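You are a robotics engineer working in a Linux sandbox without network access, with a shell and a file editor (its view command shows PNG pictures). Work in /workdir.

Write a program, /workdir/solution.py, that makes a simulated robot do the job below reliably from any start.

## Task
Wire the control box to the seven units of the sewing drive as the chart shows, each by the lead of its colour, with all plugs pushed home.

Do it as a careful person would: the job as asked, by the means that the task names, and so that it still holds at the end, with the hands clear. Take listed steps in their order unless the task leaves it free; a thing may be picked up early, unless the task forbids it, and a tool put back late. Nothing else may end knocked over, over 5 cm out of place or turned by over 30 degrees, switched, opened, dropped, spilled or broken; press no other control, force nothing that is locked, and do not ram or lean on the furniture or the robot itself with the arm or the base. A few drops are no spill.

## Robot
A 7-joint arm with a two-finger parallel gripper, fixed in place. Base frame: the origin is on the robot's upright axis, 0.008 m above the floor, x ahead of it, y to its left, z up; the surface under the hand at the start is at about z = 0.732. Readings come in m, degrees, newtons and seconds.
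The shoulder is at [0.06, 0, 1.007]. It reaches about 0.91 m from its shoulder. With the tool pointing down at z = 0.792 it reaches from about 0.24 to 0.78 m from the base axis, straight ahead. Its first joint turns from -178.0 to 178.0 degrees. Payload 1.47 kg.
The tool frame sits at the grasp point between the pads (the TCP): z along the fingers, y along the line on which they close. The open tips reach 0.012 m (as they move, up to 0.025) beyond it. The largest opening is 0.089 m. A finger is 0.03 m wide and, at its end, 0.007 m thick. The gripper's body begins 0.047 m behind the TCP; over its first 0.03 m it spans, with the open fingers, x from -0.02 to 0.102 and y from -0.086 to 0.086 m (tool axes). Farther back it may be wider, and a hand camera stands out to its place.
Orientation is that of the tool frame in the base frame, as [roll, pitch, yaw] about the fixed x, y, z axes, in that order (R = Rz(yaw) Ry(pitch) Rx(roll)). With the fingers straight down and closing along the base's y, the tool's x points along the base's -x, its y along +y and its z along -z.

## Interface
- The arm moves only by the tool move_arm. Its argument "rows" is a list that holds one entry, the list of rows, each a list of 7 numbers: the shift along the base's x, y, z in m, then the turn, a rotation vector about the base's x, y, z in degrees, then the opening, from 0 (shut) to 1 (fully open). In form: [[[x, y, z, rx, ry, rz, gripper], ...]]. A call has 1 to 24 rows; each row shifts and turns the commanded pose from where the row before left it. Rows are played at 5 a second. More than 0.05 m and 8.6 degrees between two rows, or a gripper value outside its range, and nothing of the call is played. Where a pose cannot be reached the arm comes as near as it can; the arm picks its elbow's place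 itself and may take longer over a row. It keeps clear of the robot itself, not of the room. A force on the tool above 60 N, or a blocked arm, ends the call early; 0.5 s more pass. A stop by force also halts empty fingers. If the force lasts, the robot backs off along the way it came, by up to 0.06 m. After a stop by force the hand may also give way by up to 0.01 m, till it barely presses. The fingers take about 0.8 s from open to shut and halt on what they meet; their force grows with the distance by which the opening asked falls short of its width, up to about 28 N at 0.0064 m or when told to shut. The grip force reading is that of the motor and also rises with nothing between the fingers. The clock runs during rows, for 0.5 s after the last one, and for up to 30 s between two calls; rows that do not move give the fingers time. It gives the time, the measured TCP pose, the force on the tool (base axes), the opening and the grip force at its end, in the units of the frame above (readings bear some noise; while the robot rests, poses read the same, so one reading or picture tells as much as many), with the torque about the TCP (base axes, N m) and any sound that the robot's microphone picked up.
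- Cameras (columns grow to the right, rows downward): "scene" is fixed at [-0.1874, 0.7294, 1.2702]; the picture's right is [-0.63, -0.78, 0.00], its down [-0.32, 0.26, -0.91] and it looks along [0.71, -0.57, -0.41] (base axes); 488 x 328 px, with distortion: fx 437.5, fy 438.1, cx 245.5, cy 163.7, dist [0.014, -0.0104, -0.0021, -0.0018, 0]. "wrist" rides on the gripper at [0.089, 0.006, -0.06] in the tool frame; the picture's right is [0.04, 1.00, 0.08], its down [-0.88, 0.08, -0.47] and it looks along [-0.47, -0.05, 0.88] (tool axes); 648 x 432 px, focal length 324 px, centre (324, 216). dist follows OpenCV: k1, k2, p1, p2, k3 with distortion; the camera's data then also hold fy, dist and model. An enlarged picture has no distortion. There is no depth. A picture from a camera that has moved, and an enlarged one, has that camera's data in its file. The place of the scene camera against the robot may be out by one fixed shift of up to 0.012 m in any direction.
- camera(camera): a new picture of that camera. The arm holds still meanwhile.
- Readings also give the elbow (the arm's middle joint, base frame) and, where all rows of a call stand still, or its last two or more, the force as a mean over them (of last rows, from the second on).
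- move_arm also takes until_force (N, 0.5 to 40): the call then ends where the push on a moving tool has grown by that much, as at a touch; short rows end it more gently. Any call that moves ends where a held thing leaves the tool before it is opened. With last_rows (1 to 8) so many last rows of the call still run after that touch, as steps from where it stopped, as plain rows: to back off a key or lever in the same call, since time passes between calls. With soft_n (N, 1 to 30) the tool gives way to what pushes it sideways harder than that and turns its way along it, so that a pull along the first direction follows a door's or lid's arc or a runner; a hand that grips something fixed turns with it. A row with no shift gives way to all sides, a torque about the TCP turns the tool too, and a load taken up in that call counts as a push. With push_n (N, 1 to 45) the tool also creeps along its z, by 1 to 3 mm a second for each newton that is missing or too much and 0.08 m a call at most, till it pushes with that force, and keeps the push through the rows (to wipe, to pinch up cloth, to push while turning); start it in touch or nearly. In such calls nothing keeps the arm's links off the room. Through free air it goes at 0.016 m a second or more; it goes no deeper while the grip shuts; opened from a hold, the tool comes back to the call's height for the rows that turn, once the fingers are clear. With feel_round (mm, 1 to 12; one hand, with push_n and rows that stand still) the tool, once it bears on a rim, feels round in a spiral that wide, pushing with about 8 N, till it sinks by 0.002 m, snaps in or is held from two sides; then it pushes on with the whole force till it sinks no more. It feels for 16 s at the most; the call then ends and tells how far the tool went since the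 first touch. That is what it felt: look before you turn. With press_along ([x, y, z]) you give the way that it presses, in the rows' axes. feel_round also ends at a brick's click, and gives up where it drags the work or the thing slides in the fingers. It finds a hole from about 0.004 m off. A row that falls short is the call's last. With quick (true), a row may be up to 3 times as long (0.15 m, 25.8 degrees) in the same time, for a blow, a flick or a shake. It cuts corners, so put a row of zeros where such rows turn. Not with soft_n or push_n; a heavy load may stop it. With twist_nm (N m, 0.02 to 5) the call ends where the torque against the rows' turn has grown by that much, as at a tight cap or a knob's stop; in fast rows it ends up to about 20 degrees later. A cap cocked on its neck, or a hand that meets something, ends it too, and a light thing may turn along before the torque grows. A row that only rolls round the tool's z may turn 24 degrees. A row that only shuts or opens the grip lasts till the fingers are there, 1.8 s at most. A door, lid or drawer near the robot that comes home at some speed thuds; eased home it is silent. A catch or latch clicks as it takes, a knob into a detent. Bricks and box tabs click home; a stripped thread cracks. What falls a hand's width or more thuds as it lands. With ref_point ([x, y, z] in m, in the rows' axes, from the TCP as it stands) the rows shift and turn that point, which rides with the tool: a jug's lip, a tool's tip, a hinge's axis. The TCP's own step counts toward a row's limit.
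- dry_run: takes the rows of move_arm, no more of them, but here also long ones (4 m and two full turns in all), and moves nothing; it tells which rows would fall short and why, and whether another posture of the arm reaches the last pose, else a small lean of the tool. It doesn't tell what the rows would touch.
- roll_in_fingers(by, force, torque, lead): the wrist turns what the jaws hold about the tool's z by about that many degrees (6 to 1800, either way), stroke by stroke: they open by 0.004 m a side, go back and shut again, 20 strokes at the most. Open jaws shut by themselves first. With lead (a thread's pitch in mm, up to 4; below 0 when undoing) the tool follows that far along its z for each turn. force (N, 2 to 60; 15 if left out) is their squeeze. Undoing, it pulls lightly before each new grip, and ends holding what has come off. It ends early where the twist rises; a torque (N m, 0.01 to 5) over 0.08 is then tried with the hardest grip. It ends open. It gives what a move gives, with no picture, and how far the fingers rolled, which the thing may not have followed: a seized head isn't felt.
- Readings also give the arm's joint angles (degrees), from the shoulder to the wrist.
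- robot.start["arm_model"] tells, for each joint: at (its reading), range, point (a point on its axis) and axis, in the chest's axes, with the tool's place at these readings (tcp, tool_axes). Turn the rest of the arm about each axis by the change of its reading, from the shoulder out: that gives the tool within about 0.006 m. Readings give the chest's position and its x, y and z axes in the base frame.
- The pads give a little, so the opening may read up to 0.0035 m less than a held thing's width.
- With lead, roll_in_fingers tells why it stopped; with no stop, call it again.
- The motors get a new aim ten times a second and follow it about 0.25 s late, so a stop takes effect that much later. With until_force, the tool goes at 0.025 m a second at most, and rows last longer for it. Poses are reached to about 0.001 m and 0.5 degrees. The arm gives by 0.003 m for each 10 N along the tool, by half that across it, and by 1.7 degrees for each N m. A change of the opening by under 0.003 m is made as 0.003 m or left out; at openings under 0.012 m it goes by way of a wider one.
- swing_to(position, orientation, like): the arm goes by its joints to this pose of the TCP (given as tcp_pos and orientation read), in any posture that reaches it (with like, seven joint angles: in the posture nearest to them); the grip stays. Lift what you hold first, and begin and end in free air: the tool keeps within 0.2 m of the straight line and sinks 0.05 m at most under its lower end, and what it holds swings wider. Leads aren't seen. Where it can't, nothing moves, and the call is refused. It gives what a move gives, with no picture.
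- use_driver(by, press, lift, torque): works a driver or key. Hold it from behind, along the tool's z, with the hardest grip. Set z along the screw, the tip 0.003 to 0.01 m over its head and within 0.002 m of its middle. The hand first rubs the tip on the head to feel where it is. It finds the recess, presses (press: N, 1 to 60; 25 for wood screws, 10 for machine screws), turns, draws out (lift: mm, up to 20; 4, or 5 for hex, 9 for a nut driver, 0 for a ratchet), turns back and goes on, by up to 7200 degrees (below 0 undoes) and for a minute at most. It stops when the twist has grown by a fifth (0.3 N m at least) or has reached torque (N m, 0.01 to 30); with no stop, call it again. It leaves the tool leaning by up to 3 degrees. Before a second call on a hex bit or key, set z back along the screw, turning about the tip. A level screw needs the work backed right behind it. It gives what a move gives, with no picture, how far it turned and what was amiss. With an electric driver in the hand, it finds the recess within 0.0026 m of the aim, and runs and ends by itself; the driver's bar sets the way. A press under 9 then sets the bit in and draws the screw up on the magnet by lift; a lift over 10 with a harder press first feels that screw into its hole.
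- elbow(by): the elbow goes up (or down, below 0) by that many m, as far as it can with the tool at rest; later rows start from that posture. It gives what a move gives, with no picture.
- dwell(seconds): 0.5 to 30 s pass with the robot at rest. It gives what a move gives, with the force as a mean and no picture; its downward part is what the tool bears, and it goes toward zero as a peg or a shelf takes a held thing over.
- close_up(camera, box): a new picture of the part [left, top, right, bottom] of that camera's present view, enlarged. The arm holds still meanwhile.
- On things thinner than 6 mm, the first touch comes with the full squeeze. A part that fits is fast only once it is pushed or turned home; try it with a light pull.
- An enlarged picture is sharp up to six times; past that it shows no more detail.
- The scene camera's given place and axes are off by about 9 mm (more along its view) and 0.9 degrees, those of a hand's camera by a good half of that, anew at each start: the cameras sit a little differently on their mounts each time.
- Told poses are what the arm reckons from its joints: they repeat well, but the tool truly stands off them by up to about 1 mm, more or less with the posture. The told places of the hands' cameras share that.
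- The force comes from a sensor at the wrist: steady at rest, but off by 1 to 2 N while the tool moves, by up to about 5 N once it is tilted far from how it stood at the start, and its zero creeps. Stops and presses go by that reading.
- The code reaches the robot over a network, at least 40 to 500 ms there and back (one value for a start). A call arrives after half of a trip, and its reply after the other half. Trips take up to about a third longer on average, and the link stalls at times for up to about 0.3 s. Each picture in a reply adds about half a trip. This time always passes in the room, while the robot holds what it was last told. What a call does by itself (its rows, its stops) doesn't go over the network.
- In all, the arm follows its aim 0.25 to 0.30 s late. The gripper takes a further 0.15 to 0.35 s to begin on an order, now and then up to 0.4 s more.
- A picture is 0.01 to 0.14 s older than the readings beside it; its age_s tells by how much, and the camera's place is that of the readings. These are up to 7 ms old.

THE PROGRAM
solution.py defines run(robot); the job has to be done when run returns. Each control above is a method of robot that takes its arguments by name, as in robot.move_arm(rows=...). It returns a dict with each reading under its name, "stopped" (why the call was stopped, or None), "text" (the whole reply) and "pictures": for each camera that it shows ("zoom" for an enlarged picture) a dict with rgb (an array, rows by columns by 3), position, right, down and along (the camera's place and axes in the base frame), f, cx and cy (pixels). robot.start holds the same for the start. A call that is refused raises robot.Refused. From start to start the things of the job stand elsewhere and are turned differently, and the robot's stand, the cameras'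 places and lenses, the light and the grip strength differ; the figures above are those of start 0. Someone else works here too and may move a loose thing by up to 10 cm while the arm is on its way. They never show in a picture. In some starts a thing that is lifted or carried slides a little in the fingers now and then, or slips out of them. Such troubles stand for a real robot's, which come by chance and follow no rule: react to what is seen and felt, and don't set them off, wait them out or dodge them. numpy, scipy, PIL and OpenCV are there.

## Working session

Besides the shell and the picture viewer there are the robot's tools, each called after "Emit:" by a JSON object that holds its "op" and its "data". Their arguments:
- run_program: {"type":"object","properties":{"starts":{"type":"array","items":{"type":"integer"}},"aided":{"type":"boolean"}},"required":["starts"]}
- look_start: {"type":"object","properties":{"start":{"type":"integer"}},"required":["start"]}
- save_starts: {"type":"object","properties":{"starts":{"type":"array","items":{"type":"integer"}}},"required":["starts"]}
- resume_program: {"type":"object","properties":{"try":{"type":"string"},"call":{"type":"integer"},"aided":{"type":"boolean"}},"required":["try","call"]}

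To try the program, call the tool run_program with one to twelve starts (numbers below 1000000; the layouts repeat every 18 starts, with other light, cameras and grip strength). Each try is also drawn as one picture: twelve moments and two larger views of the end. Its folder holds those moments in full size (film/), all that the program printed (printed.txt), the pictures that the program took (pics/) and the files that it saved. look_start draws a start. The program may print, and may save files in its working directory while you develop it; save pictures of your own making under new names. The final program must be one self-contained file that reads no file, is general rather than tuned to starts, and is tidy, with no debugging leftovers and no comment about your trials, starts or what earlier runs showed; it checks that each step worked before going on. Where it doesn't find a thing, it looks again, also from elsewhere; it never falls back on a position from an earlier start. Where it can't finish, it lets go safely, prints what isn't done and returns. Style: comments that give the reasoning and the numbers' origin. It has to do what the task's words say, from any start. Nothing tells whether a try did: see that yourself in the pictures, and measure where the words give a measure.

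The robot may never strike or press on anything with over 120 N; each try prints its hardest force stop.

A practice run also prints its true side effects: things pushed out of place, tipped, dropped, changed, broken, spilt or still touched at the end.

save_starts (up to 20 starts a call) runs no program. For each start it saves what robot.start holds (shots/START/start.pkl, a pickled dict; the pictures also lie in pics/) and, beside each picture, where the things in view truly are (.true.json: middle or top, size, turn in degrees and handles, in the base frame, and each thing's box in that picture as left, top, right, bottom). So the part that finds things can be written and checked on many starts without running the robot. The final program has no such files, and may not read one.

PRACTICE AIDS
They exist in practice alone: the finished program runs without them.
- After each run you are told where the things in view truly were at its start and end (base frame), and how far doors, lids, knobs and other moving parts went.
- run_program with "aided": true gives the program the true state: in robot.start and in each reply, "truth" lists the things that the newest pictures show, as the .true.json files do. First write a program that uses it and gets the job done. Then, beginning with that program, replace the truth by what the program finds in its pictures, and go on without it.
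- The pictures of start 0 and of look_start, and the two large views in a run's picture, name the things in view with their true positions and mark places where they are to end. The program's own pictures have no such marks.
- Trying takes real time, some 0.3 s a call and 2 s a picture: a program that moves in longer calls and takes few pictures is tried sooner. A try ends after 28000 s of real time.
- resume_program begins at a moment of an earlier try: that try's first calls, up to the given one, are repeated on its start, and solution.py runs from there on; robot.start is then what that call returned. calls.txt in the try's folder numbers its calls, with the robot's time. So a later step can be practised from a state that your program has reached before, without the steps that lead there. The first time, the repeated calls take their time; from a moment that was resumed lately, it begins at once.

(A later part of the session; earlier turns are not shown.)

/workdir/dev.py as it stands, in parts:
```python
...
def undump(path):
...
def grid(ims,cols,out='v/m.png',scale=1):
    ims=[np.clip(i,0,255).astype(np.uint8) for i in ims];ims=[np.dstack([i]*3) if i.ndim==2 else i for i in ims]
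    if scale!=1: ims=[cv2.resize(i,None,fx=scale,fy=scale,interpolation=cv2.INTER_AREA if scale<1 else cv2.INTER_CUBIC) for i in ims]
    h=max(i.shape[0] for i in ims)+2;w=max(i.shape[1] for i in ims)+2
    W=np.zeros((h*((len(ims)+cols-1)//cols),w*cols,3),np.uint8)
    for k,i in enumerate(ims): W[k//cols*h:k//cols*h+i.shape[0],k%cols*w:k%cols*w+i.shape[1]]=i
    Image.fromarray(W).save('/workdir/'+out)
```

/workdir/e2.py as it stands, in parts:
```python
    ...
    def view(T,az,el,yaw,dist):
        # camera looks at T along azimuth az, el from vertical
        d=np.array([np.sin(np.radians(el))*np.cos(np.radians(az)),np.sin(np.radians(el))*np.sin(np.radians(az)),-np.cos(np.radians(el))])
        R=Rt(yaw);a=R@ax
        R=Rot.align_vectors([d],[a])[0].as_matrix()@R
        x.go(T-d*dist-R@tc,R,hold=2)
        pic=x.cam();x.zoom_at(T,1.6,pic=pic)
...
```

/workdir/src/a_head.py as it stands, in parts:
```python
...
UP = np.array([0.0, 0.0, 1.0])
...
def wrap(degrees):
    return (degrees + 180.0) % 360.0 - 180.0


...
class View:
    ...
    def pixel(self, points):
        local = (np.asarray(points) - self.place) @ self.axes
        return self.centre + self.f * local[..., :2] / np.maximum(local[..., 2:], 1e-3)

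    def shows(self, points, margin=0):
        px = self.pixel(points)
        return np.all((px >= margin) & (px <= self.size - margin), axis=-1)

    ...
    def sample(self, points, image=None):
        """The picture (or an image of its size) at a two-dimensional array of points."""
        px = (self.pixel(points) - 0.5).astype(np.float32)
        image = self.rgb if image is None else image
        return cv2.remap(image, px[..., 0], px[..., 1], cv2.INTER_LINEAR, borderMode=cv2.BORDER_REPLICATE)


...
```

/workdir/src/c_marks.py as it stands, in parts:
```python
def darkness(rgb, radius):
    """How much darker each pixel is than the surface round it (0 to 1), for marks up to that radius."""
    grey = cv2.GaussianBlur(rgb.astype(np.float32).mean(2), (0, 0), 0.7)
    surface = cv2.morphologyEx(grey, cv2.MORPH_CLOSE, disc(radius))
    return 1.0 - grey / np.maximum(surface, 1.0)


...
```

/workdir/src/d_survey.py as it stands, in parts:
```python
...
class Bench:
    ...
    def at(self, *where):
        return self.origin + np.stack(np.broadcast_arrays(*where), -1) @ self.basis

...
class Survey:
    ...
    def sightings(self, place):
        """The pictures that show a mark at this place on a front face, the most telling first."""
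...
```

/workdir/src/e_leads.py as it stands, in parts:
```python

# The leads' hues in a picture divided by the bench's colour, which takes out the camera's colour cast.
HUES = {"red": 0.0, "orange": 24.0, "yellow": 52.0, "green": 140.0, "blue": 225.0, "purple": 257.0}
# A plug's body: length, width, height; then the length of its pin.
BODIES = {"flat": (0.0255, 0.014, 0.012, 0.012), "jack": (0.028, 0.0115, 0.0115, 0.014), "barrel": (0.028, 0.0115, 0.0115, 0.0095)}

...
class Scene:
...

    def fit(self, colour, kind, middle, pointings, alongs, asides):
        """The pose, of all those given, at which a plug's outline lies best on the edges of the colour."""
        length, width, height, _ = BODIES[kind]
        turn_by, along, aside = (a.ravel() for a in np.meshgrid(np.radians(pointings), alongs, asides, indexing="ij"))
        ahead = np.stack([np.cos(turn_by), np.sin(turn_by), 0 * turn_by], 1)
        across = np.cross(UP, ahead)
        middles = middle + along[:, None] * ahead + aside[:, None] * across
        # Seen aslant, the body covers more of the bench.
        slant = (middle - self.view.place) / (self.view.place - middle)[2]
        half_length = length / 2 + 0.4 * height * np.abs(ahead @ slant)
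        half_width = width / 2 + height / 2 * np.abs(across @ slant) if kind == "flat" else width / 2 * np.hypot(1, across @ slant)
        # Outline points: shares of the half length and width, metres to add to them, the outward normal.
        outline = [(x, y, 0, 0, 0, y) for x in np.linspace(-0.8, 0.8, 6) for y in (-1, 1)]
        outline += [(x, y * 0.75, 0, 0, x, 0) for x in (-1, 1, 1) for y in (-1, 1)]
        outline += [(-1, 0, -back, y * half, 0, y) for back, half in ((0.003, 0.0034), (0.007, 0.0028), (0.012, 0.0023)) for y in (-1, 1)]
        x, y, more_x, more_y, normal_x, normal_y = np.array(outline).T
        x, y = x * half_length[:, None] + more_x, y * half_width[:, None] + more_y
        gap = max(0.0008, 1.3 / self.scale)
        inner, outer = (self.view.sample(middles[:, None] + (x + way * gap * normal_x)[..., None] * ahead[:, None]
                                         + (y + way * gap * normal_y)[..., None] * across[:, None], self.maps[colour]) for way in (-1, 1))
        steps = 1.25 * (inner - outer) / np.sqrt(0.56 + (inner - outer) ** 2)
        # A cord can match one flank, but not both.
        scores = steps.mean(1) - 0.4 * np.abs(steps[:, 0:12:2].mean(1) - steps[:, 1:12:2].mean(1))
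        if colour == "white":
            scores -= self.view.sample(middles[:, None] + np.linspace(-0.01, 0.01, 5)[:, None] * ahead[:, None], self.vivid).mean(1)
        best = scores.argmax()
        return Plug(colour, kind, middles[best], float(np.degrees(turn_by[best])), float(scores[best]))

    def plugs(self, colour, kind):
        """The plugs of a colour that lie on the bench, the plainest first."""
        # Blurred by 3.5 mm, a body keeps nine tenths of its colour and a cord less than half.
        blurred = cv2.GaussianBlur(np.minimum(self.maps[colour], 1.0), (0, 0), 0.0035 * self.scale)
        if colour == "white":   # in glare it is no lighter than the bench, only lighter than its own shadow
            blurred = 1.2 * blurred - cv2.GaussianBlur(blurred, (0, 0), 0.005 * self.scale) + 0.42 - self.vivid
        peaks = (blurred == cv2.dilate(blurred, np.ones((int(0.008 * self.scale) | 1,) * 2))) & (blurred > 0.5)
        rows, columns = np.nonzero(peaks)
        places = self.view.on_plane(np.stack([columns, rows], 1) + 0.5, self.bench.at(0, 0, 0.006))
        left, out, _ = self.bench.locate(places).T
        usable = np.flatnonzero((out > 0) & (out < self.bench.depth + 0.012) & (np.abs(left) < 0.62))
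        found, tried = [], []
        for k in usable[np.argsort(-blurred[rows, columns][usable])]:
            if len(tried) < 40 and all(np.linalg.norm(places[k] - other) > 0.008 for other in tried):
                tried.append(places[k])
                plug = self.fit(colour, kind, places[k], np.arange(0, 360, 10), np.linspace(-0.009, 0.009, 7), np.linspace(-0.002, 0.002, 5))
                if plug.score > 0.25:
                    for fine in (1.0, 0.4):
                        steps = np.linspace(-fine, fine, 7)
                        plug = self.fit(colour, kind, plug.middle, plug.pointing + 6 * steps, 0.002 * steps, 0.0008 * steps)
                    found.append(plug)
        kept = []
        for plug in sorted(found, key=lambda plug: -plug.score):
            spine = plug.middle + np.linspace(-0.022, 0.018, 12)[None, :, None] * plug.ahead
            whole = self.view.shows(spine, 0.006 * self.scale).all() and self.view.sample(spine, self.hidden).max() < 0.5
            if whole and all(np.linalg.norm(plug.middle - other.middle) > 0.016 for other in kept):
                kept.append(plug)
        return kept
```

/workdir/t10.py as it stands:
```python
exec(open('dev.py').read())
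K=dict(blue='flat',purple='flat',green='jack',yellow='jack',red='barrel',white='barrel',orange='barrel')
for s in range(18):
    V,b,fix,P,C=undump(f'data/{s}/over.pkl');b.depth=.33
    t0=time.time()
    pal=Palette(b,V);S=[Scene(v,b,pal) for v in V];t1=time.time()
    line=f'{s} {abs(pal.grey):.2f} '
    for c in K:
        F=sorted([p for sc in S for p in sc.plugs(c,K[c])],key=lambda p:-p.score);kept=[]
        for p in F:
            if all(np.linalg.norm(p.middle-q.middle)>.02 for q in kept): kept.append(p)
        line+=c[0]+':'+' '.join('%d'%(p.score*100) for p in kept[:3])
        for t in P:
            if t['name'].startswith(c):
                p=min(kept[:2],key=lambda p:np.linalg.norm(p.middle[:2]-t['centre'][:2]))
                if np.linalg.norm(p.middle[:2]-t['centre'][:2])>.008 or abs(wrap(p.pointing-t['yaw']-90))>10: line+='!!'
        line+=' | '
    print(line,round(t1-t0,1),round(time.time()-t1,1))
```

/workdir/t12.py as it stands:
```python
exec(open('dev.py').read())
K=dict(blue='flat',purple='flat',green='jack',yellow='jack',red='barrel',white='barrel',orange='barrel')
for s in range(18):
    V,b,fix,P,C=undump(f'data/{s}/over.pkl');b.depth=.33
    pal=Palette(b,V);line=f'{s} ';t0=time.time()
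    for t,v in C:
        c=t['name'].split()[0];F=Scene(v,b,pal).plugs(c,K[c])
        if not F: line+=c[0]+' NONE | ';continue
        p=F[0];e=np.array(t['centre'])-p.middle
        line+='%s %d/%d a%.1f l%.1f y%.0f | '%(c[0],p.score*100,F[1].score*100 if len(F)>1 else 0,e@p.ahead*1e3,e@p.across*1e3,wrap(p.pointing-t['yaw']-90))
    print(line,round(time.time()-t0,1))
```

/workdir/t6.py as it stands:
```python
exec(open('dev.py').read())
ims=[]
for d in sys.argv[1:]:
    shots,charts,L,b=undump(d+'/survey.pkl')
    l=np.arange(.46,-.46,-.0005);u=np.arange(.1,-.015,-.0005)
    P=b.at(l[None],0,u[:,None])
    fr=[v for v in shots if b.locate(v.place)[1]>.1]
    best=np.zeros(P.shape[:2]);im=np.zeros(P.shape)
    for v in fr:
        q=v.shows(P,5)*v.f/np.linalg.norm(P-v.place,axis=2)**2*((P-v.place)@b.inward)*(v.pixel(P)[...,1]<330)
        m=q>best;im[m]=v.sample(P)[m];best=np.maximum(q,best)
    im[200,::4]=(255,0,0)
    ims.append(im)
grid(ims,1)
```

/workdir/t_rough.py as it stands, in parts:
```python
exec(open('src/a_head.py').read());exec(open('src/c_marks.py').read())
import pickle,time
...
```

View /workdir/v/m.png

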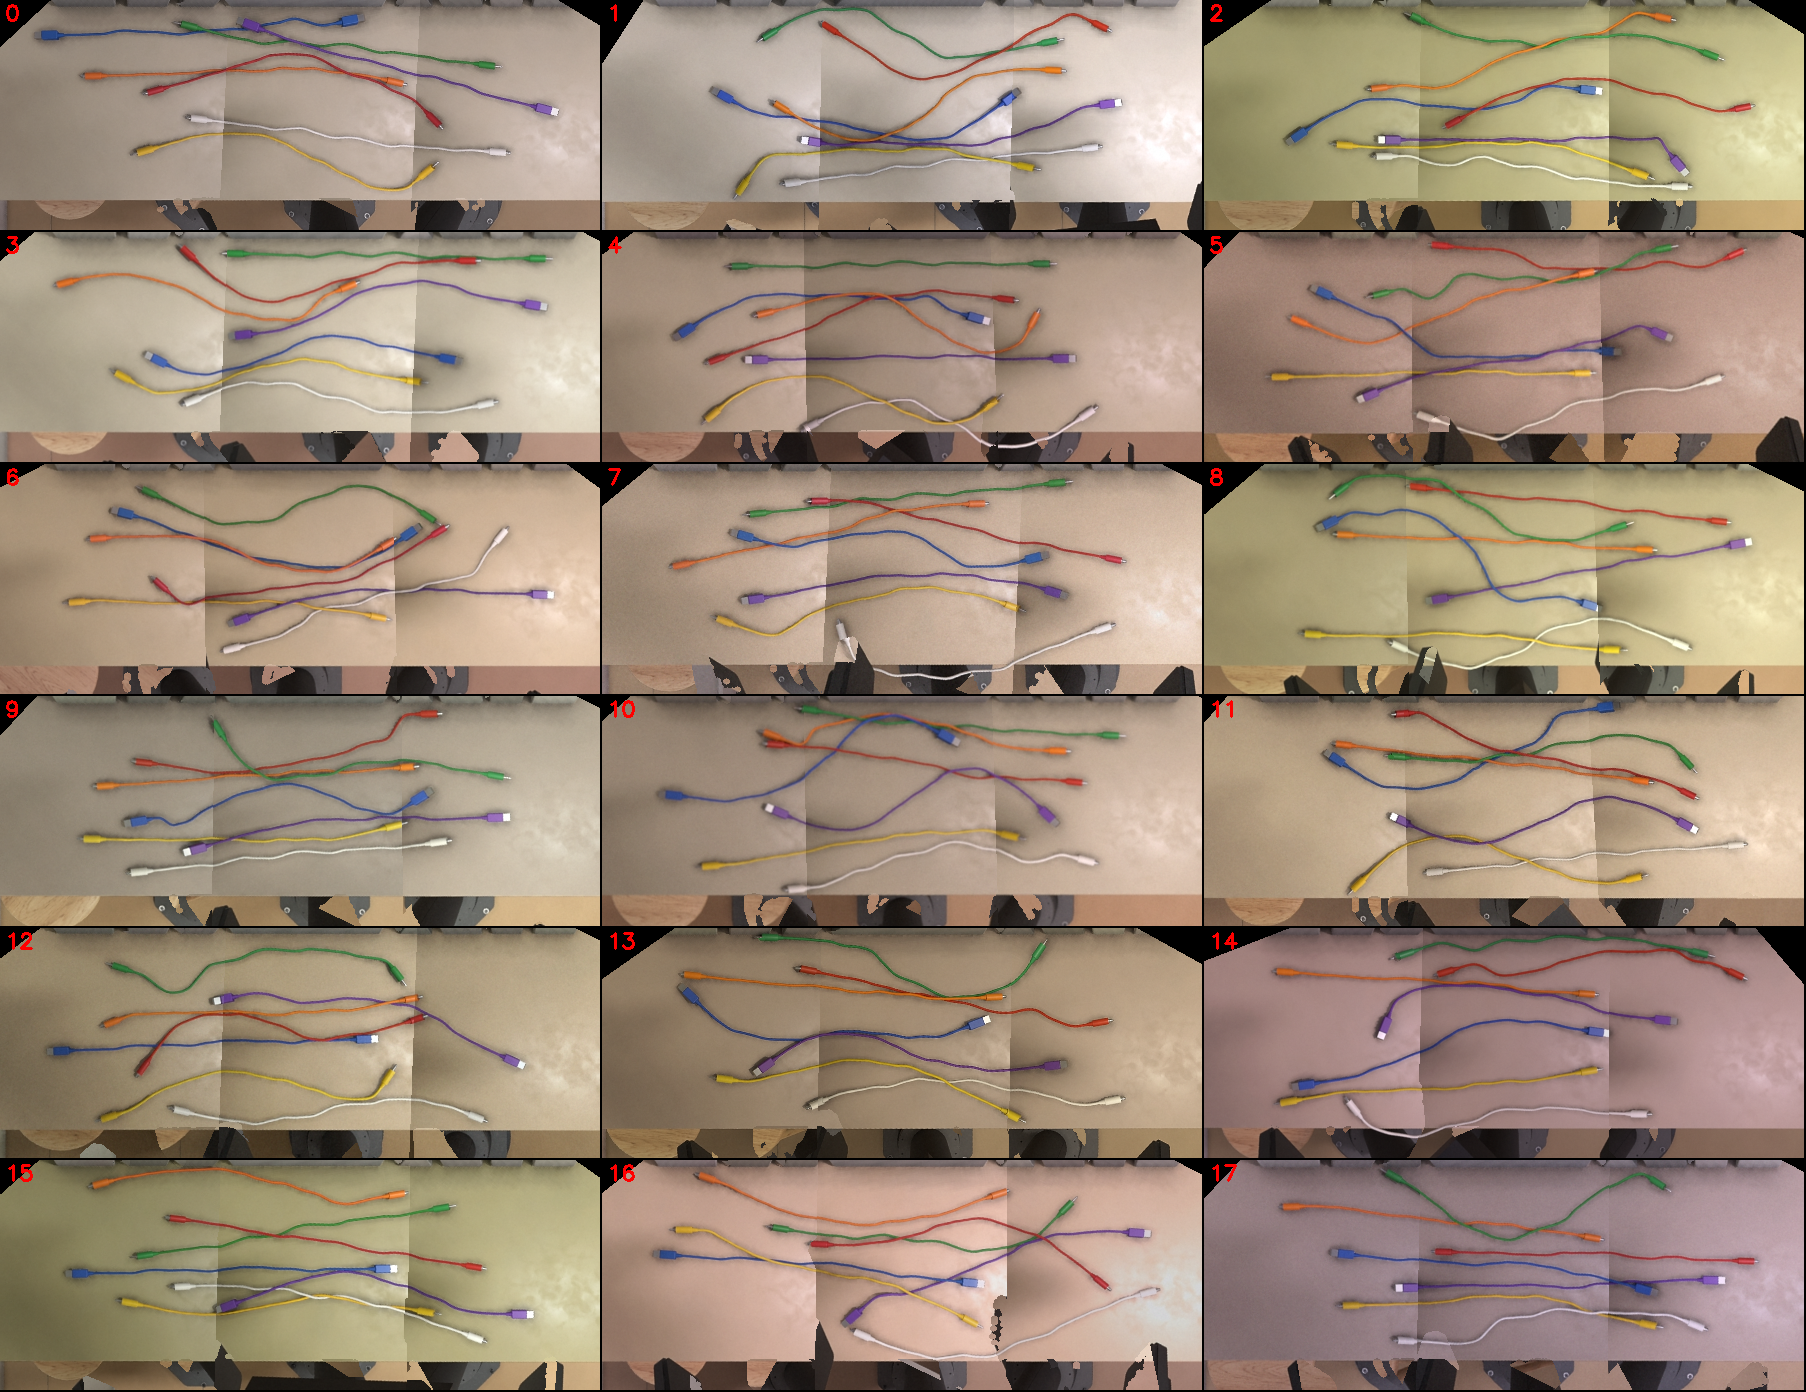

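```bash
cd /workdir && python - <<'E'
s=open('src/e_leads.py').read()
s=s.replace("def fit(self, colour, kind, middle, pointings, alongs, asides):","def fit(self, colour, kind, middle, pointings, alongs, asides, gap=0.0008):")
s=s.replace("gap = max(0.0008, 1.3 / self.scale)","gap = max(gap, 1.3 / self.scale)")
s=s.replace("""                plug = self.fit(colour, kind, places[k], np.arange(0, 360, 10), np.linspace(-0.009, 0.009, 7), np.linspace(-0.002, 0.002, 5))
                if plug.score > 0.25:
                    for fine in (1.0, 0.4):
                        steps = np.linspace(-fine, fine, 7)
                        plug = self.fit(colour, kind, plug.middle, plug.pointing + 6 * steps, 0.002 * steps, 0.0008 * steps)
                    found.append(plug)
""","""                plug = self.fit(colour, kind, places[k], np.arange(0, 360, 10), np.linspace(-0.009, 0.009, 7), np.linspace(-0.002, 0.002, 5), 0.0016)
                if plug.score > 0.25:
                    steps = np.linspace(-1, 1, 5)
                    either_way = np.concatenate([6 * steps, 180 + 6 * steps])
                    plug = self.fit(colour, kind, plug.middle, plug.pointing + either_way, np.linspace(-0.007, 0.007, 15), 0.001 * steps, 0.001)
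                    found.append(self.fit(colour, kind, plug.middle, plug.pointing + 2 * steps, 0.0007 * steps, 0.0004 * steps))
""")
open('src/e_leads.py','w').write(s)
E
python t12.py; python t10.py
```

```text
0 b 90/0 a3.5 l0.2 y0 | y 94/0 a2.9 l0.2 y1 | g 91/0 a2.9 l0.8 y0 | w 73/27 a-1.1 l-0.3 y1 | w 100/0 a1.8 l0.2 y0 |  0.7
1 g 87/0 a3.7 l-0.3 y0 | w 72/23 a4.7 l-2.1 y1 | r 89/0 a2.1 l-0.6 y0 | w 81/24 a1.4 l1.2 y0 | r 91/0 a1.3 l0.5 y-0 |  0.8
2 y 92/0 a3.3 l0.3 y0 | w 92/45 a4.3 l-0.5 y0 | r 93/0 a1.6 l-0.5 y0 | y 94/0 a3.1 l1.4 y0 | w 109/27 a1.4 l1.9 y0 |  0.8
3 b 88/0 a5.0 l-0.7 y1 | w 78/33 a-0.2 l-1.2 y1 | g 90/0 a3.7 l-0.8 y1 | r 94/0 a1.0 l-0.6 y1 | w 92/20 a1.8 l0.6 y0 |  0.7
4 r 95/0 a0.4 l0.5 y0 | g 91/0 a2.9 l-0.0 y0 | w 83/0 a3.6 l-0.5 y0 | b 98/0 a4.1 l-0.3 y0 | w 97/0 a1.6 l-0.1 y0 |  0.7
5 y 92/0 a3.7 l1.1 y1 | b 89/0 a5.4 l1.5 y0 | w 89/32 a4.2 l1.0 y0 | b 91/0 a3.6 l-0.9 y0 |  0.6
6 w 80/34 a-0.1 l-0.5 y0 | b 87/0 a3.6 l1.0 y-1 | g 80/0 a3.9 l-0.3 y0 | r 89/0 a1.3 l0.6 y0 | w 83/29 a-0.2 l1.5 y0 |  0.7
7 b 89/0 a5.6 l1.8 y0 | g 90/0 a5.2 l1.1 y0 | w 95/38 a3.0 l1.3 y3 | b 90/0 a3.5 l0.3 y-1 | w 101/26 a0.7 l1.7 y-1 |  0.8
8 y 91/0 a2.9 l-0.4 y0 | w 81/22 a4.4 l0.1 y0 | r 89/0 a1.7 l0.4 y0 | g 88/0 a3.0 l-0.6 y0 | w 104/25 a1.5 l-0.1 y0 |  0.8
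9 w 106/27 a1.2 l0.5 y0 | b 90/0 a3.6 l-0.1 y0 | o 96/0 a0.8 l0.3 y0 | w 89/27 a3.1 l-0.9 y1 | b 92/0 a3.5 l0.0 y1 |  0.9
10 b 87/0 a4.2 l0.5 y0 | y 98/0 a2.2 l0.6 y0 | r 96/0 a-0.3 l0.8 y0 | w 81/31 a4.2 l0.4 y0 | w 104/0 a0.5 l-0.2 y0 |  0.8
11 g 78/0 a5.9 l0.6 y-1 | r 86/0 a3.3 l0.6 y-1 | w 48/24 a5.6 l-0.3 y-2 | g 82/0 a4.0 l-0.7 y-1 | w 81/20 a-0.8 l-0.0 y-1 |  0.7
12 y 90/0 a3.6 l0.5 y0 | r 89/0 a2.3 l1.5 y1 | w 72/28 a4.3 l1.2 y0 | g 81/0 a3.8 l0.1 y1 | w 101/33 a2.6 l-0.8 y0 |  0.7
13 b 89/0 a4.3 l1.8 y0 | y 91/0 a2.9 l2.1 y0 | w 82/19 a0.4 l-0.3 y0 | r 92/0 a-0.4 l0.7 y-1 | w 103/23 a0.0 l0.7 y0 |  0.7
14 w 80/21 a3.4 l0.9 y0 | r 92/0 a1.5 l0.4 y1 | y 93/0 a2.6 l-0.1 y-1 | b 91/0 a3.4 l-0.5 y0 | w 105/28 a0.9 l-0.5 y0 |  0.7
15 w 107/26 a2.1 l-0.2 y0 | r 89/0 a1.9 l-0.5 y0 | w 86/28 a4.1 l-0.5 y0 | r 81/0 a2.6 l-0.9 y1 | g 81/0 a4.1 l0.4 y0 |  0.9
16 w 96/0 a0.5 l-0.7 y-1 | y 92/0 a3.5 l-1.7 y-0 | w 68/37 a3.4 l1.6 y1 | r 90/0 a1.0 l1.6 y0 | g 88/0 a2.2 l1.5 y0 |  0.7
17 b 88/0 a5.3 l0.6 y1 | g 86/0 a4.2 l0.8 y-1 | w 82/30 a4.6 l0.9 y0 | w 103/29 a1.7 l-0.7 y0 | r 92/0 a1.0 l-0.8 y1 |  0.9
0 0.16 b:96 96 26 | p:99 98 24 | g:97 96 26 | y:94 81 45 | r:96 96 36 | w:113 105 55 | o:95 89 40 |  0.6 1.6
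1 0.12 b:98 92 | p:99 90 | g:94 92 34 | y:93 89 44 | r:97 96 39 | w:90 87 56 | o:97 95 48 |  0.7 1.4
2 0.22 b:99 94 | p:96 88 | g:97 96 37 | y:90 90 40 | r:98 95 40 | w:113 112 52 | o:97 86 41 |  0.7 1.5
3 0.14 b:98 97 | p:98 96 | g:96 95 | y:94 82 44 | r:96 94 38 | w:107 97 49 | o:87 86 45 |  0.7 1.5
4 0.15 b:98 91 | p:98 95 | g:96 94 | y:88 84 48 | r:97 94 44 | w:100 76 56 | o:96 95 51 |  0.7 1.5
5 0.10 b:98 92 29 | p:98 97 28 | g:96 91 37 | y:95 75 47 | r:95 92 48 | w:109 105 50 | o:93 90 50 |  0.7 1.9
6 0.19 b:95 83 | p:90 63 | g:95 85 | y:93 91 40 | r:96 94 36 | w:109 108 67 | o:95 94 44 |  0.7 1.4
7 0.17 b:99 97 | p:98 95 | g:97 95 | y:95 89 42 | r:98 96 29 | w:106 75 48 | o:97 91 45 |  0.8 1.4
8 0.18 b:96 87 29 | p:96 90 | g:90 89 40 | y:83 82 37 | r:97 93 28 | w:112 110 58 | o:94 92 41 |  0.6 1.1
9 0.11 b:98 98 40 | p:98 93 | g:97 96 40 | y:94 76 43 | r:95 93 41 | w:113 113 53 | o:89 87 46 |  0.6 1.3
10 0.13 b:97 94 33 | p:95 94 27 | g:95 95 27 | y:95 73 50 | r:96 89 44 | w:109 109 51 | o:92 84 47 |  0.6 1.3
11 0.15 b:97 88 30 | p:95 90 | g:94 93 38 | y:91 91 48 | r:97 97 44 | w:98 59 52 | o:96 95 45 |  0.6 1.6
12 0.21 b:96 92 | p:91 88 | g:97 96 42 | y:96 86 45 | r:94 94 45 | w:110 107 52 | o:95 94 43 |  0.7 1.4
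13 0.12 b:97 96 28 | p:98 96 27 | g:97 96 40 | y:80 76 37 | r:97 96 42 | w:112 108 47 | o:95 87 44 |  0.7 1.6
14 0.14 b:98 97 | p:98 93 29 | g:96 91 38 | y:94 71 42 | r:95 93 39 | w:105 102 53 | o:93 89 45 |  0.7 1.4
15 0.23 b:99 95 | p:98 77 | g:96 94 | y:85 62 54 | r:96 96 41 | w:117 116 67 | o:96 82 47 |  0.6 1.3
16 0.17 b:99 94 | p:98 89 | g:94 91 | y:95 92 42 | r:97 96 34 | w:113 58 56!! | o:96 93 40 |  0.6 1.1
17 0.14 b:99 97 | p:98 98 29 | g:96 92 40 | y:89 82 50 | r:97 95 37 | w:111 109 53 | o:95 89 55 |  0.6 1.5
```

```bash
cd /workdir && cat > t13.py <<'E'
exec(open('dev.py').read())
ims=[]
for s in [0,3,5,8,11,16]:
    shots,charts,L,b=undump(f'data/{s}/survey.pkl')
    ims.append(charts[0].rgb)
grid(ims,3)
E
python t13.py; cp v/m.png v/m2.png; python t6.py data/0 data/5 data/11 data/16
```

```text
(no output)
```

View /workdir/v/m2.png

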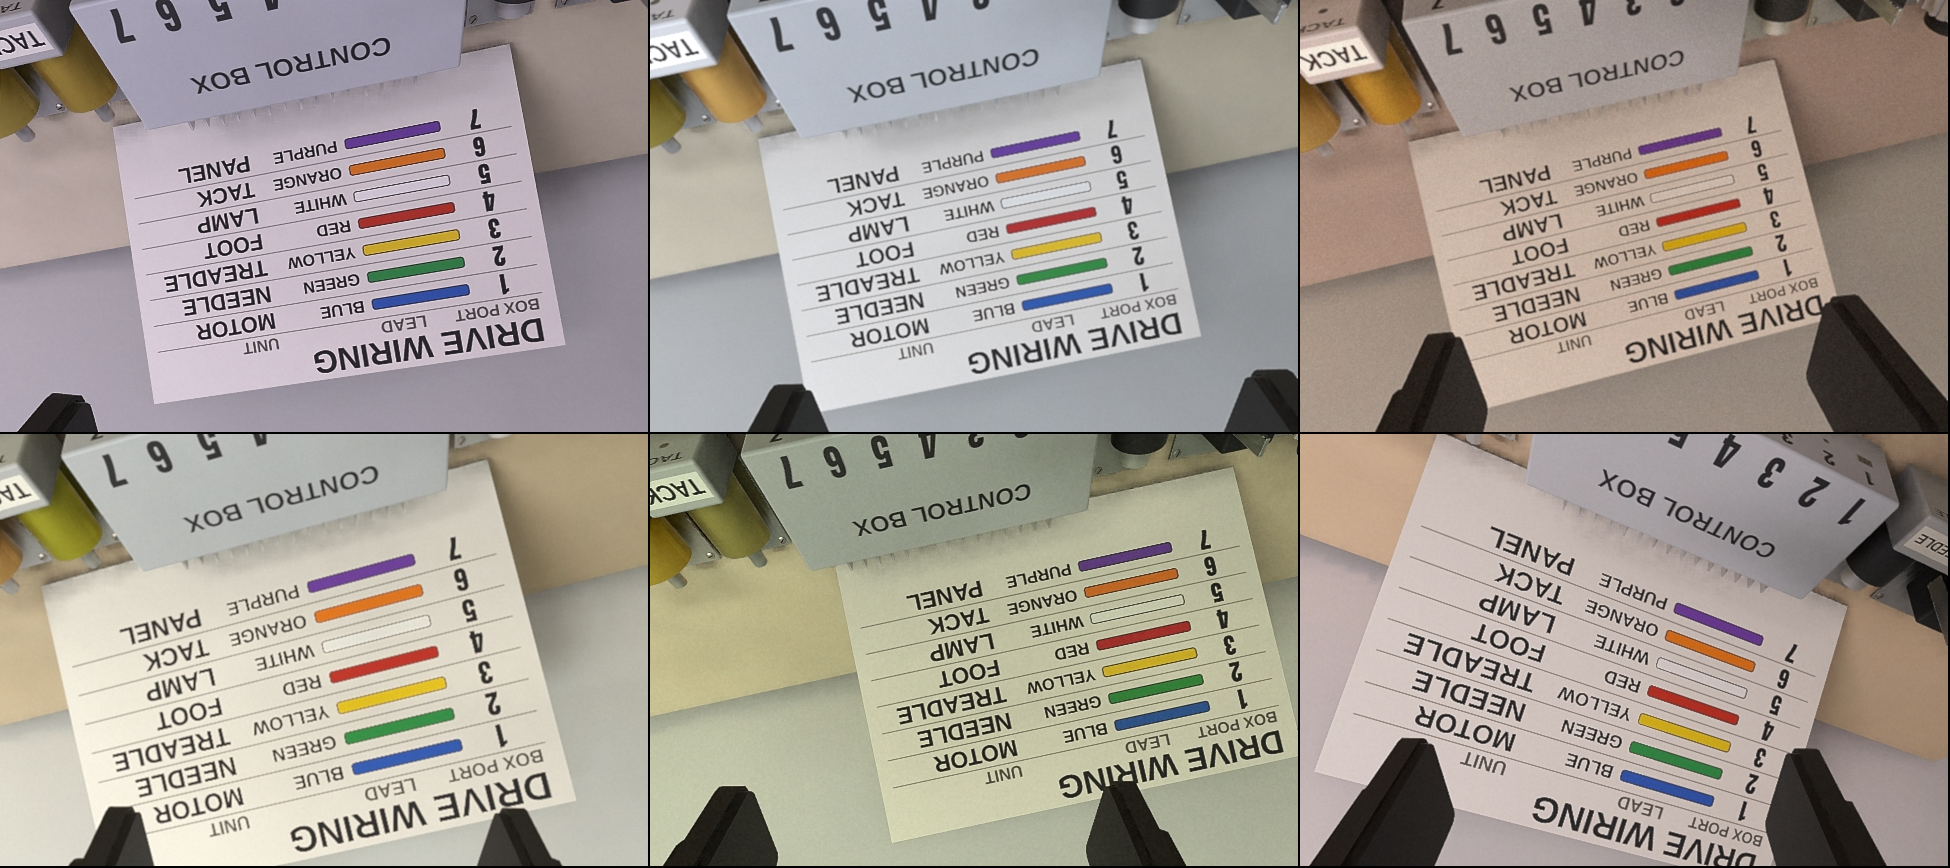

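View /workdir/v/m.png

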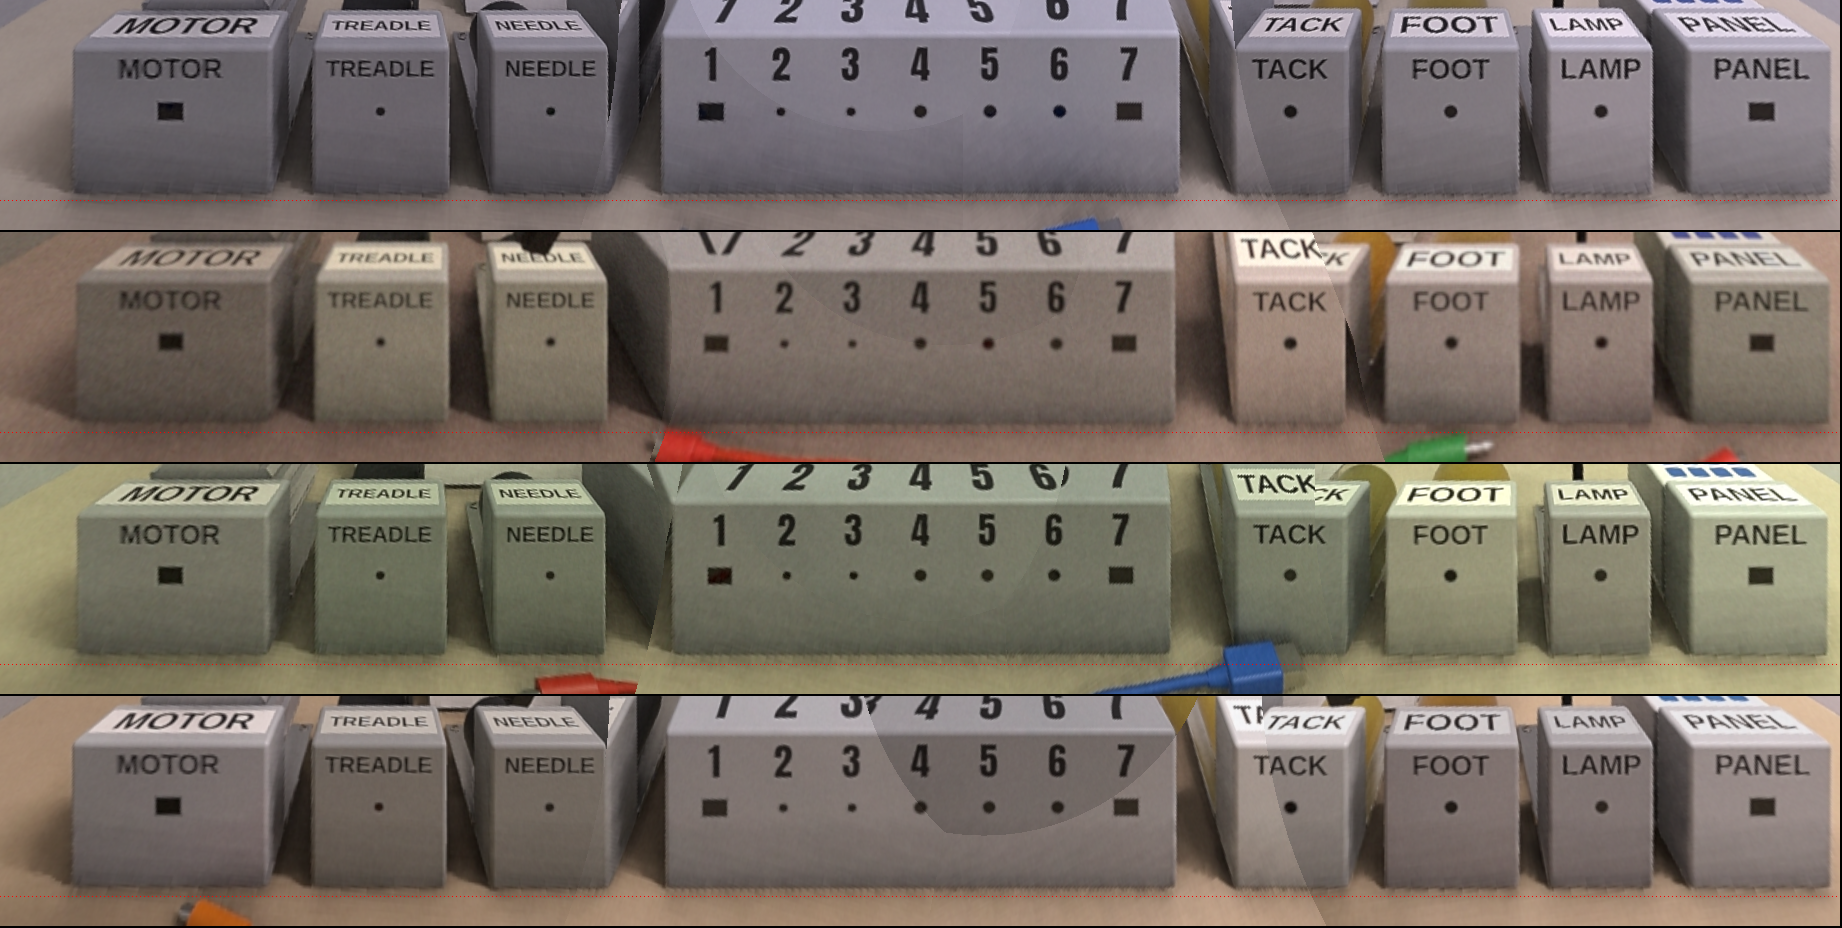

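```bash
cd /workdir && cat > t13.py <<'E'
exec(open('dev.py').read())
ims=[]
for s in [0,5,16]:
  for t in (20,35,50):
    shots,charts,L,b=undump(f'data/{s}/survey.pkl')
    down=-(b.inward*np.sin(np.radians(t))+UP*np.cos(np.radians(t)))
    x=np.arange(-.24,.24,.0008);y=np.arange(-.16,.16,.0008)
    G=b.at(0,-.2,.13)-x[None,:,None]*b.left+y[:,None,None]*down
    ims.append(charts[0].sample(G))
grid(ims,3)
E
python t13.py
```

```text
(no output)
```

View /workdir/v/m.png

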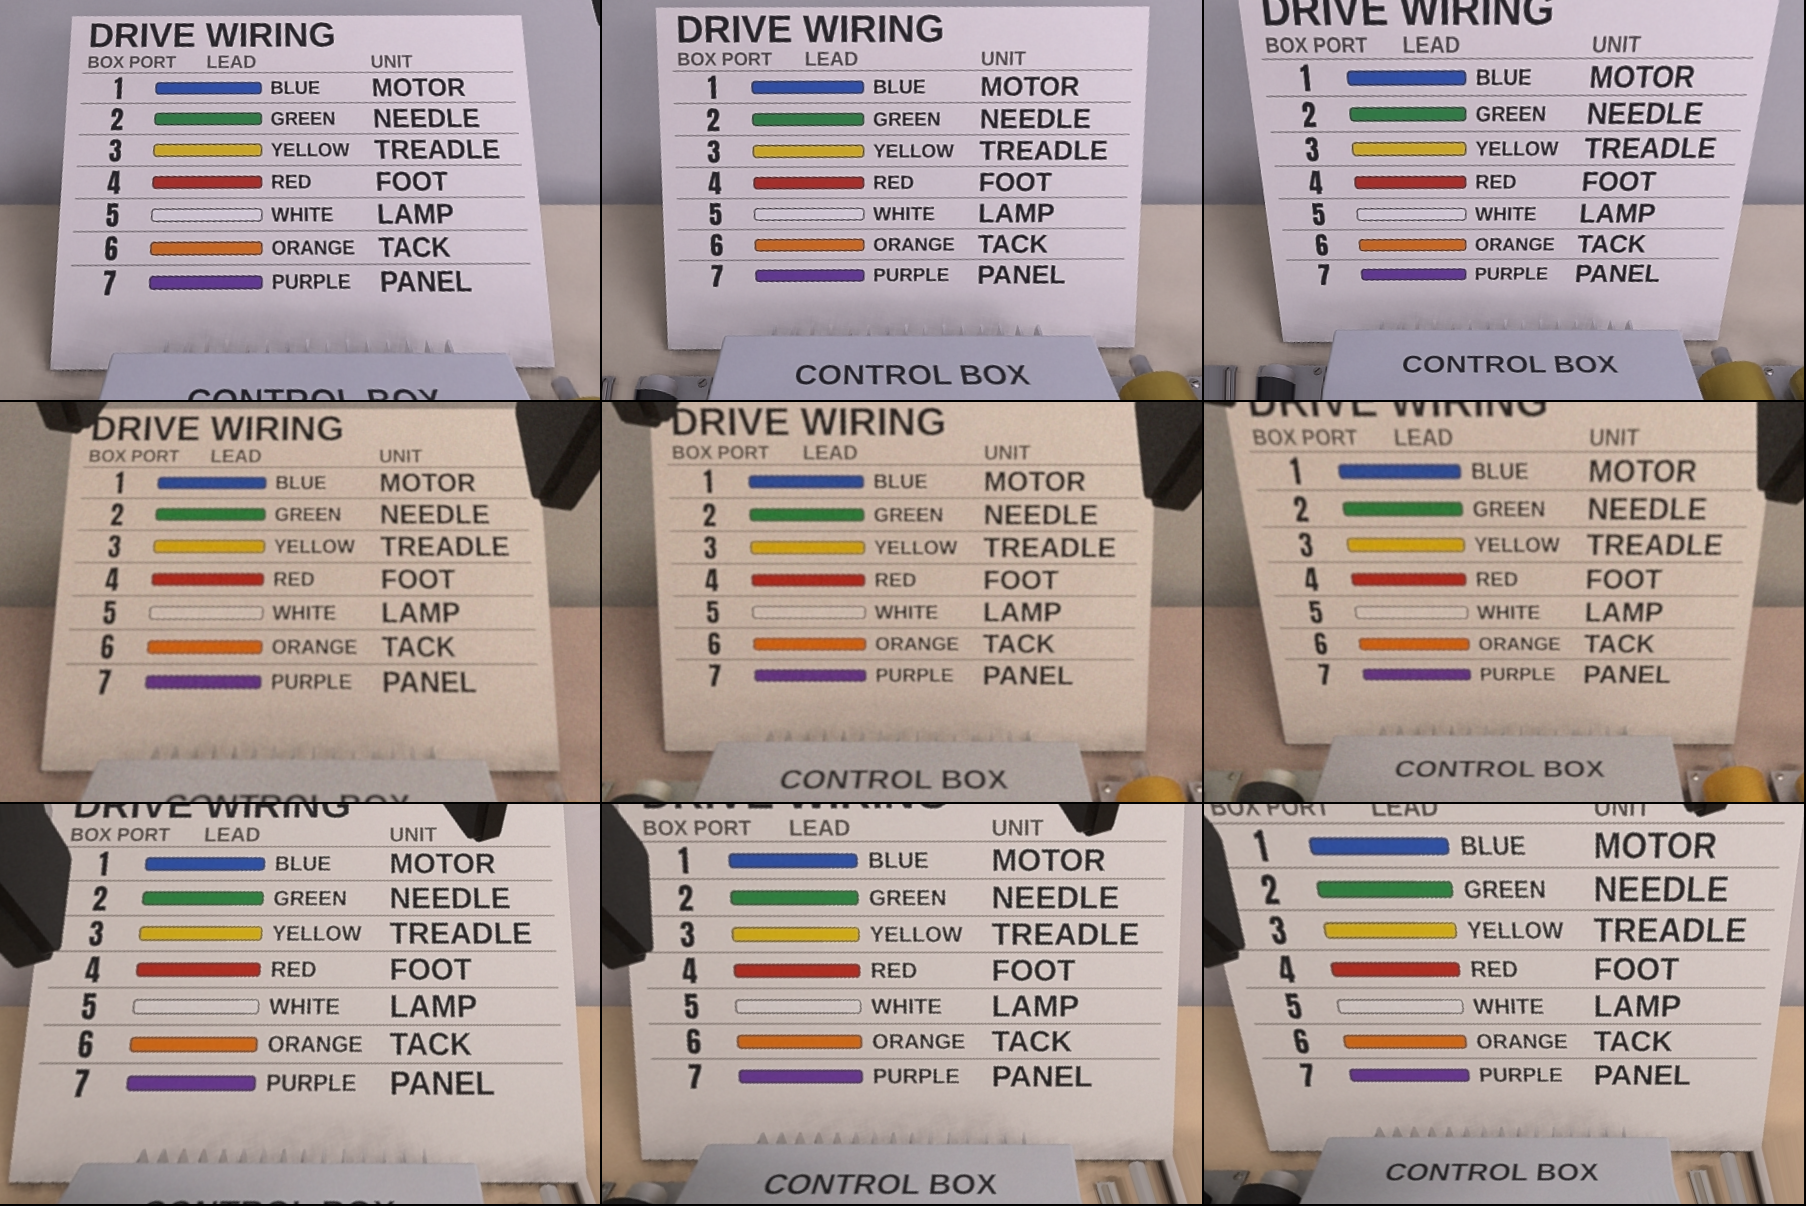

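```bash
cd /workdir && python - <<'E'
s=open('src/e_leads.py').read()
hues='''
# The leads' hues in a picture divided by the bench's colour, which takes out the camera's colour cast.
HUES = {"red": 0.0, "orange": 24.0, "yellow": 52.0, "green": 140.0, "blue": 225.0, "purple": 257.0}
'''
assert hues in s
s=s.replace(hues,'\n')
open('src/e_leads.py','w').write(s)
open('src/c_marks.py','a').write('''

# The leads' hues in a picture that is divided by a pale surface's colour, which takes out the colour cast.
HUES = {"red": 0.0, "orange": 24.0, "yellow": 52.0, "green": 140.0, "blue": 225.0, "purple": 257.0}


def chart_rows(view, bench):
    """The chart's lines from top to bottom: the lead's colour and a picture of the unit's name. None if unclear."""
    # The chart stands 0.2 m behind the faces and leans back by 30 degrees. It is redrawn at 0.8 mm a pixel.
    down = -(bench.inward * 0.5 + UP * 0.866)
    x, y = np.arange(-0.26, 0.26, 0.0008), np.arange(-0.2, 0.16, 0.0008)
    grid = bench.at(0, -0.2, 0.13) - x[None, :, None] * bench.left + y[:, None, None] * down
    sheet = view.sample(grid) * view.shows(grid)[..., None]
    paper = np.percentile(sheet[150:330, 200:450], 70, axis=(0, 1))
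    hue, saturation, value = np.moveaxis(cv2.cvtColor((sheet / paper).astype(np.float32), cv2.COLOR_RGB2HSV), -1, 0)
    count, labels, stats, middles = cv2.connectedComponentsWithStats(((saturation > 0.4) & (value > 0.3)).astype(np.uint8))
    bars = [i for i in range(1, count) if 70 < stats[i, 2] < 170 and 6 < stats[i, 3] < 26 and stats[i, 4] > 0.6 * stats[i, 2] * stats[i, 3]]
    bars = sorted((i for i in bars if abs(middles[i, 0] - np.median(middles[bars, 0])) < 15), key=lambda i: middles[i, 1])
    if len(bars) != len(HUES):
        return None
    seen = np.array([np.angle(np.exp(1j * np.radians(hue[labels == i])).mean(), deg=True) for i in bars])
    names = [list(HUES)[k] for k in linear_sum_assignment(wrap(seen[:, None] - list(HUES.values())) ** 2)[1]]
    levels = list(middles[bars, 1])
    pitch = np.median(np.diff(levels))
    ink = darkness(sheet, 7)
    start, length = int(np.median(stats[bars, 0] + stats[bars, 2])), int(np.median(stats[bars, 2]))

    def strip(level, first, last):
        return ink[max(0, int(level - 0.36 * pitch + 0.5)):int(level + 0.36 * pitch + 1.5), first:last]

    # The white bar is only outlined. It is in a gap between the others or, failing that, next to them.
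    gap = int(np.argmax(np.diff(levels)))
    if levels[gap + 1] - levels[gap] > 1.6 * pitch:
        line, level = gap + 1, (levels[gap] + levels[gap + 1]) / 2
    elif (strip(levels[-1] + pitch, start, start + length) > 0.3).mean() > 0.05:
        line, level = len(levels), levels[-1] + pitch
    else:
        line, level = 0, levels[0] - pitch
    names.insert(line, "white")
    levels.insert(line, level)
    rows = []
    for name, level in zip(names, levels):
        # Right of the bar stand two words, the colour's and the unit's.
        text = strip(level, start + 3, start + int(2.5 * length))
        words = ndimage.find_objects(ndimage.label(ndimage.binary_dilation((text > 0.3).sum(0) > 2, iterations=5))[0])
        if len(words) < 2:
            return None
        word = text[:, words[1][0]]
        inked = np.flatnonzero((word > 0.3).sum(1) > 4)
        if len(inked) < 8 or word.shape[1] < 40:
            return None
        rows.append((name, word[inked[0]:inked[-1] + 1, 4:-4]))
    return rows


def likeness(word, label):
    """How well a word from the chart matches the print on a label (up to 1), at whatever size."""
    best = 0.0
    for width in np.arange(0.45, 0.95, 0.015) * label.shape[1]:
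        for stretch in (0.85, 1.0, 1.15):
            size = int(width), int(width * stretch * word.shape[0] / word.shape[1])
            if size[1] <= label.shape[0] - 6:
                template = np.pad(cv2.resize(word, size, interpolation=cv2.INTER_AREA), ((3, 3), (0, 0)))
                match = cv2.matchTemplate(label, cv2.GaussianBlur(template, (0, 0), 0.8), cv2.TM_CCOEFF_NORMED)
                middle = match.shape[1] // 2   # a label is centred over its socket
                best = max(best, float(match[:, max(0, middle - 4):middle + 5].max()))
    return best
''')
E
cat > t13.py <<'E'
exec(open('dev.py').read())
ims=[]
for s in range(18):
    shots,charts,L,b=undump(f'data/{s}/survey.pkl')
    S=object.__new__(Survey);S.shots,S.charts,S.landmarks,S.bench=shots,charts,L,b
    t0=time.time()
    R=chart_rows(charts[0],b)
    if R is None: print(s,'None');continue
    M=[]
    for p in L[21:]:
        v=S.sightings(p)[0][1]
        G=p-np.arange(-.032,.032,.0005)[None,:,None]*b.left+np.arange(.034,.009,-.0005)[:,None,None]*UP
        lab=darkness(v.sample(G),5)
        M.append([likeness(w,lab) for _,w in R])
        if s in(0,5,16): ims.append(lab*400)
    if s in(0,5,16): ims+=[w*400 for _,w in R]
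    M=np.array(M).T;r,c=linear_sum_assignment(-M)
    best=M[r,c].copy();M[r,c]=0
    print(s,''.join(n[0] for n,_ in R),c,best.round(2),(best-M.max(1)).min().round(2),round(time.time()-t0,2))
grid(ims,7,scale=1.5)
E
python t13.py
```

```text
0 bgyrwop [0 2 1 4 5 3 6] [0.94 0.92 0.95 0.96 0.96 0.96 0.96] 0.33 1.54
1 bgyrwop [0 2 1 4 5 3 6] [0.94 0.97 0.96 0.96 0.96 0.66 0.95] 0.14 1.49
2 bgyrwop [0 2 1 4 5 3 6] [0.93 0.95 0.96 0.98 0.94 0.96 0.88] 0.28 1.51
3 bgyrwop [0 2 1 4 5 3 6] [0.9  0.95 0.95 0.95 0.96 0.95 0.96] 0.31 1.54
4 bgyrwop [0 2 1 4 5 3 6] [0.91 0.93 0.9  0.95 0.92 0.92 0.9 ] 0.29 1.56
5 bgyrwop [0 2 1 4 5 3 6] [0.9  0.93 0.95 0.96 0.97 0.95 0.94] 0.31 1.65
6 bgyrwop [0 2 1 4 5 3 6] [0.9  0.9  0.93 0.95 0.9  0.92 0.9 ] 0.26 1.63
7 bgyrwop [0 2 1 4 5 3 6] [0.43 0.94 0.96 0.97 0.95 0.97 0.96] -0.14 1.75
8 bgyrwop [0 2 1 4 5 3 6] [0.93 0.93 0.95 0.96 0.96 0.95 0.95] 0.31 1.74
9 bgyrwop [0 2 1 4 5 3 6] [0.92 0.96 0.95 0.98 0.94 0.97 0.95] 0.35 1.74
10 bgyrwop [0 2 1 4 5 3 6] [0.9  0.91 0.45 0.94 0.93 0.94 0.93] -0.07 1.72
11 bgyrwop [0 2 1 4 5 3 6] [0.92 0.93 0.94 0.94 0.96 0.95 0.95] 0.33 1.7
12 None
13 bgyrwop [0 2 1 4 5 3 6] [0.94 0.96 0.93 0.95 0.96 0.97 0.95] 0.36 1.74
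14 bgyrwop [0 2 1 4 5 3 6] [0.95 0.97 0.97 0.97 0.96 0.94 0.94] 0.32 1.73
15 bgyrwop [0 2 1 4 5 3 6] [0.92 0.93 0.93 0.98 0.95 0.96 0.95] 0.35 1.67
16 bgyrwop [0 2 1 4 5 3 6] [0.91 0.93 0.96 0.95 0.94 0.97 0.95] 0.33 1.68
17 bgyrwop [0 2 1 4 5 3 6] [0.92 0.94 0.95 0.97 0.95 0.94 0.95] 0.31 1.66
```

```bash
cd /workdir && cat > t14.py <<'E'
exec(open('dev.py').read())
ims=[]
for s in (1,7,10,12):
    shots,charts,L,b=undump(f'data/{s}/survey.pkl')
    S=object.__new__(Survey);S.shots,S.charts,S.landmarks,S.bench=shots,charts,L,b
    im=charts[0].rgb.copy()
    for k,p in enumerate(L[21:]):
        v=S.sightings(p)[0][1]
        G=p-np.arange(-.032,.032,.0005)[None,:,None]*b.left+np.arange(.034,.009,-.0005)[:,None,None]*UP
        im[k*52:k*52+50,:128]=v.sample(G)[:50,:128]
    ims.append(im)
grid(ims,2)
E
python t14.py
```

```text
(no output)
```

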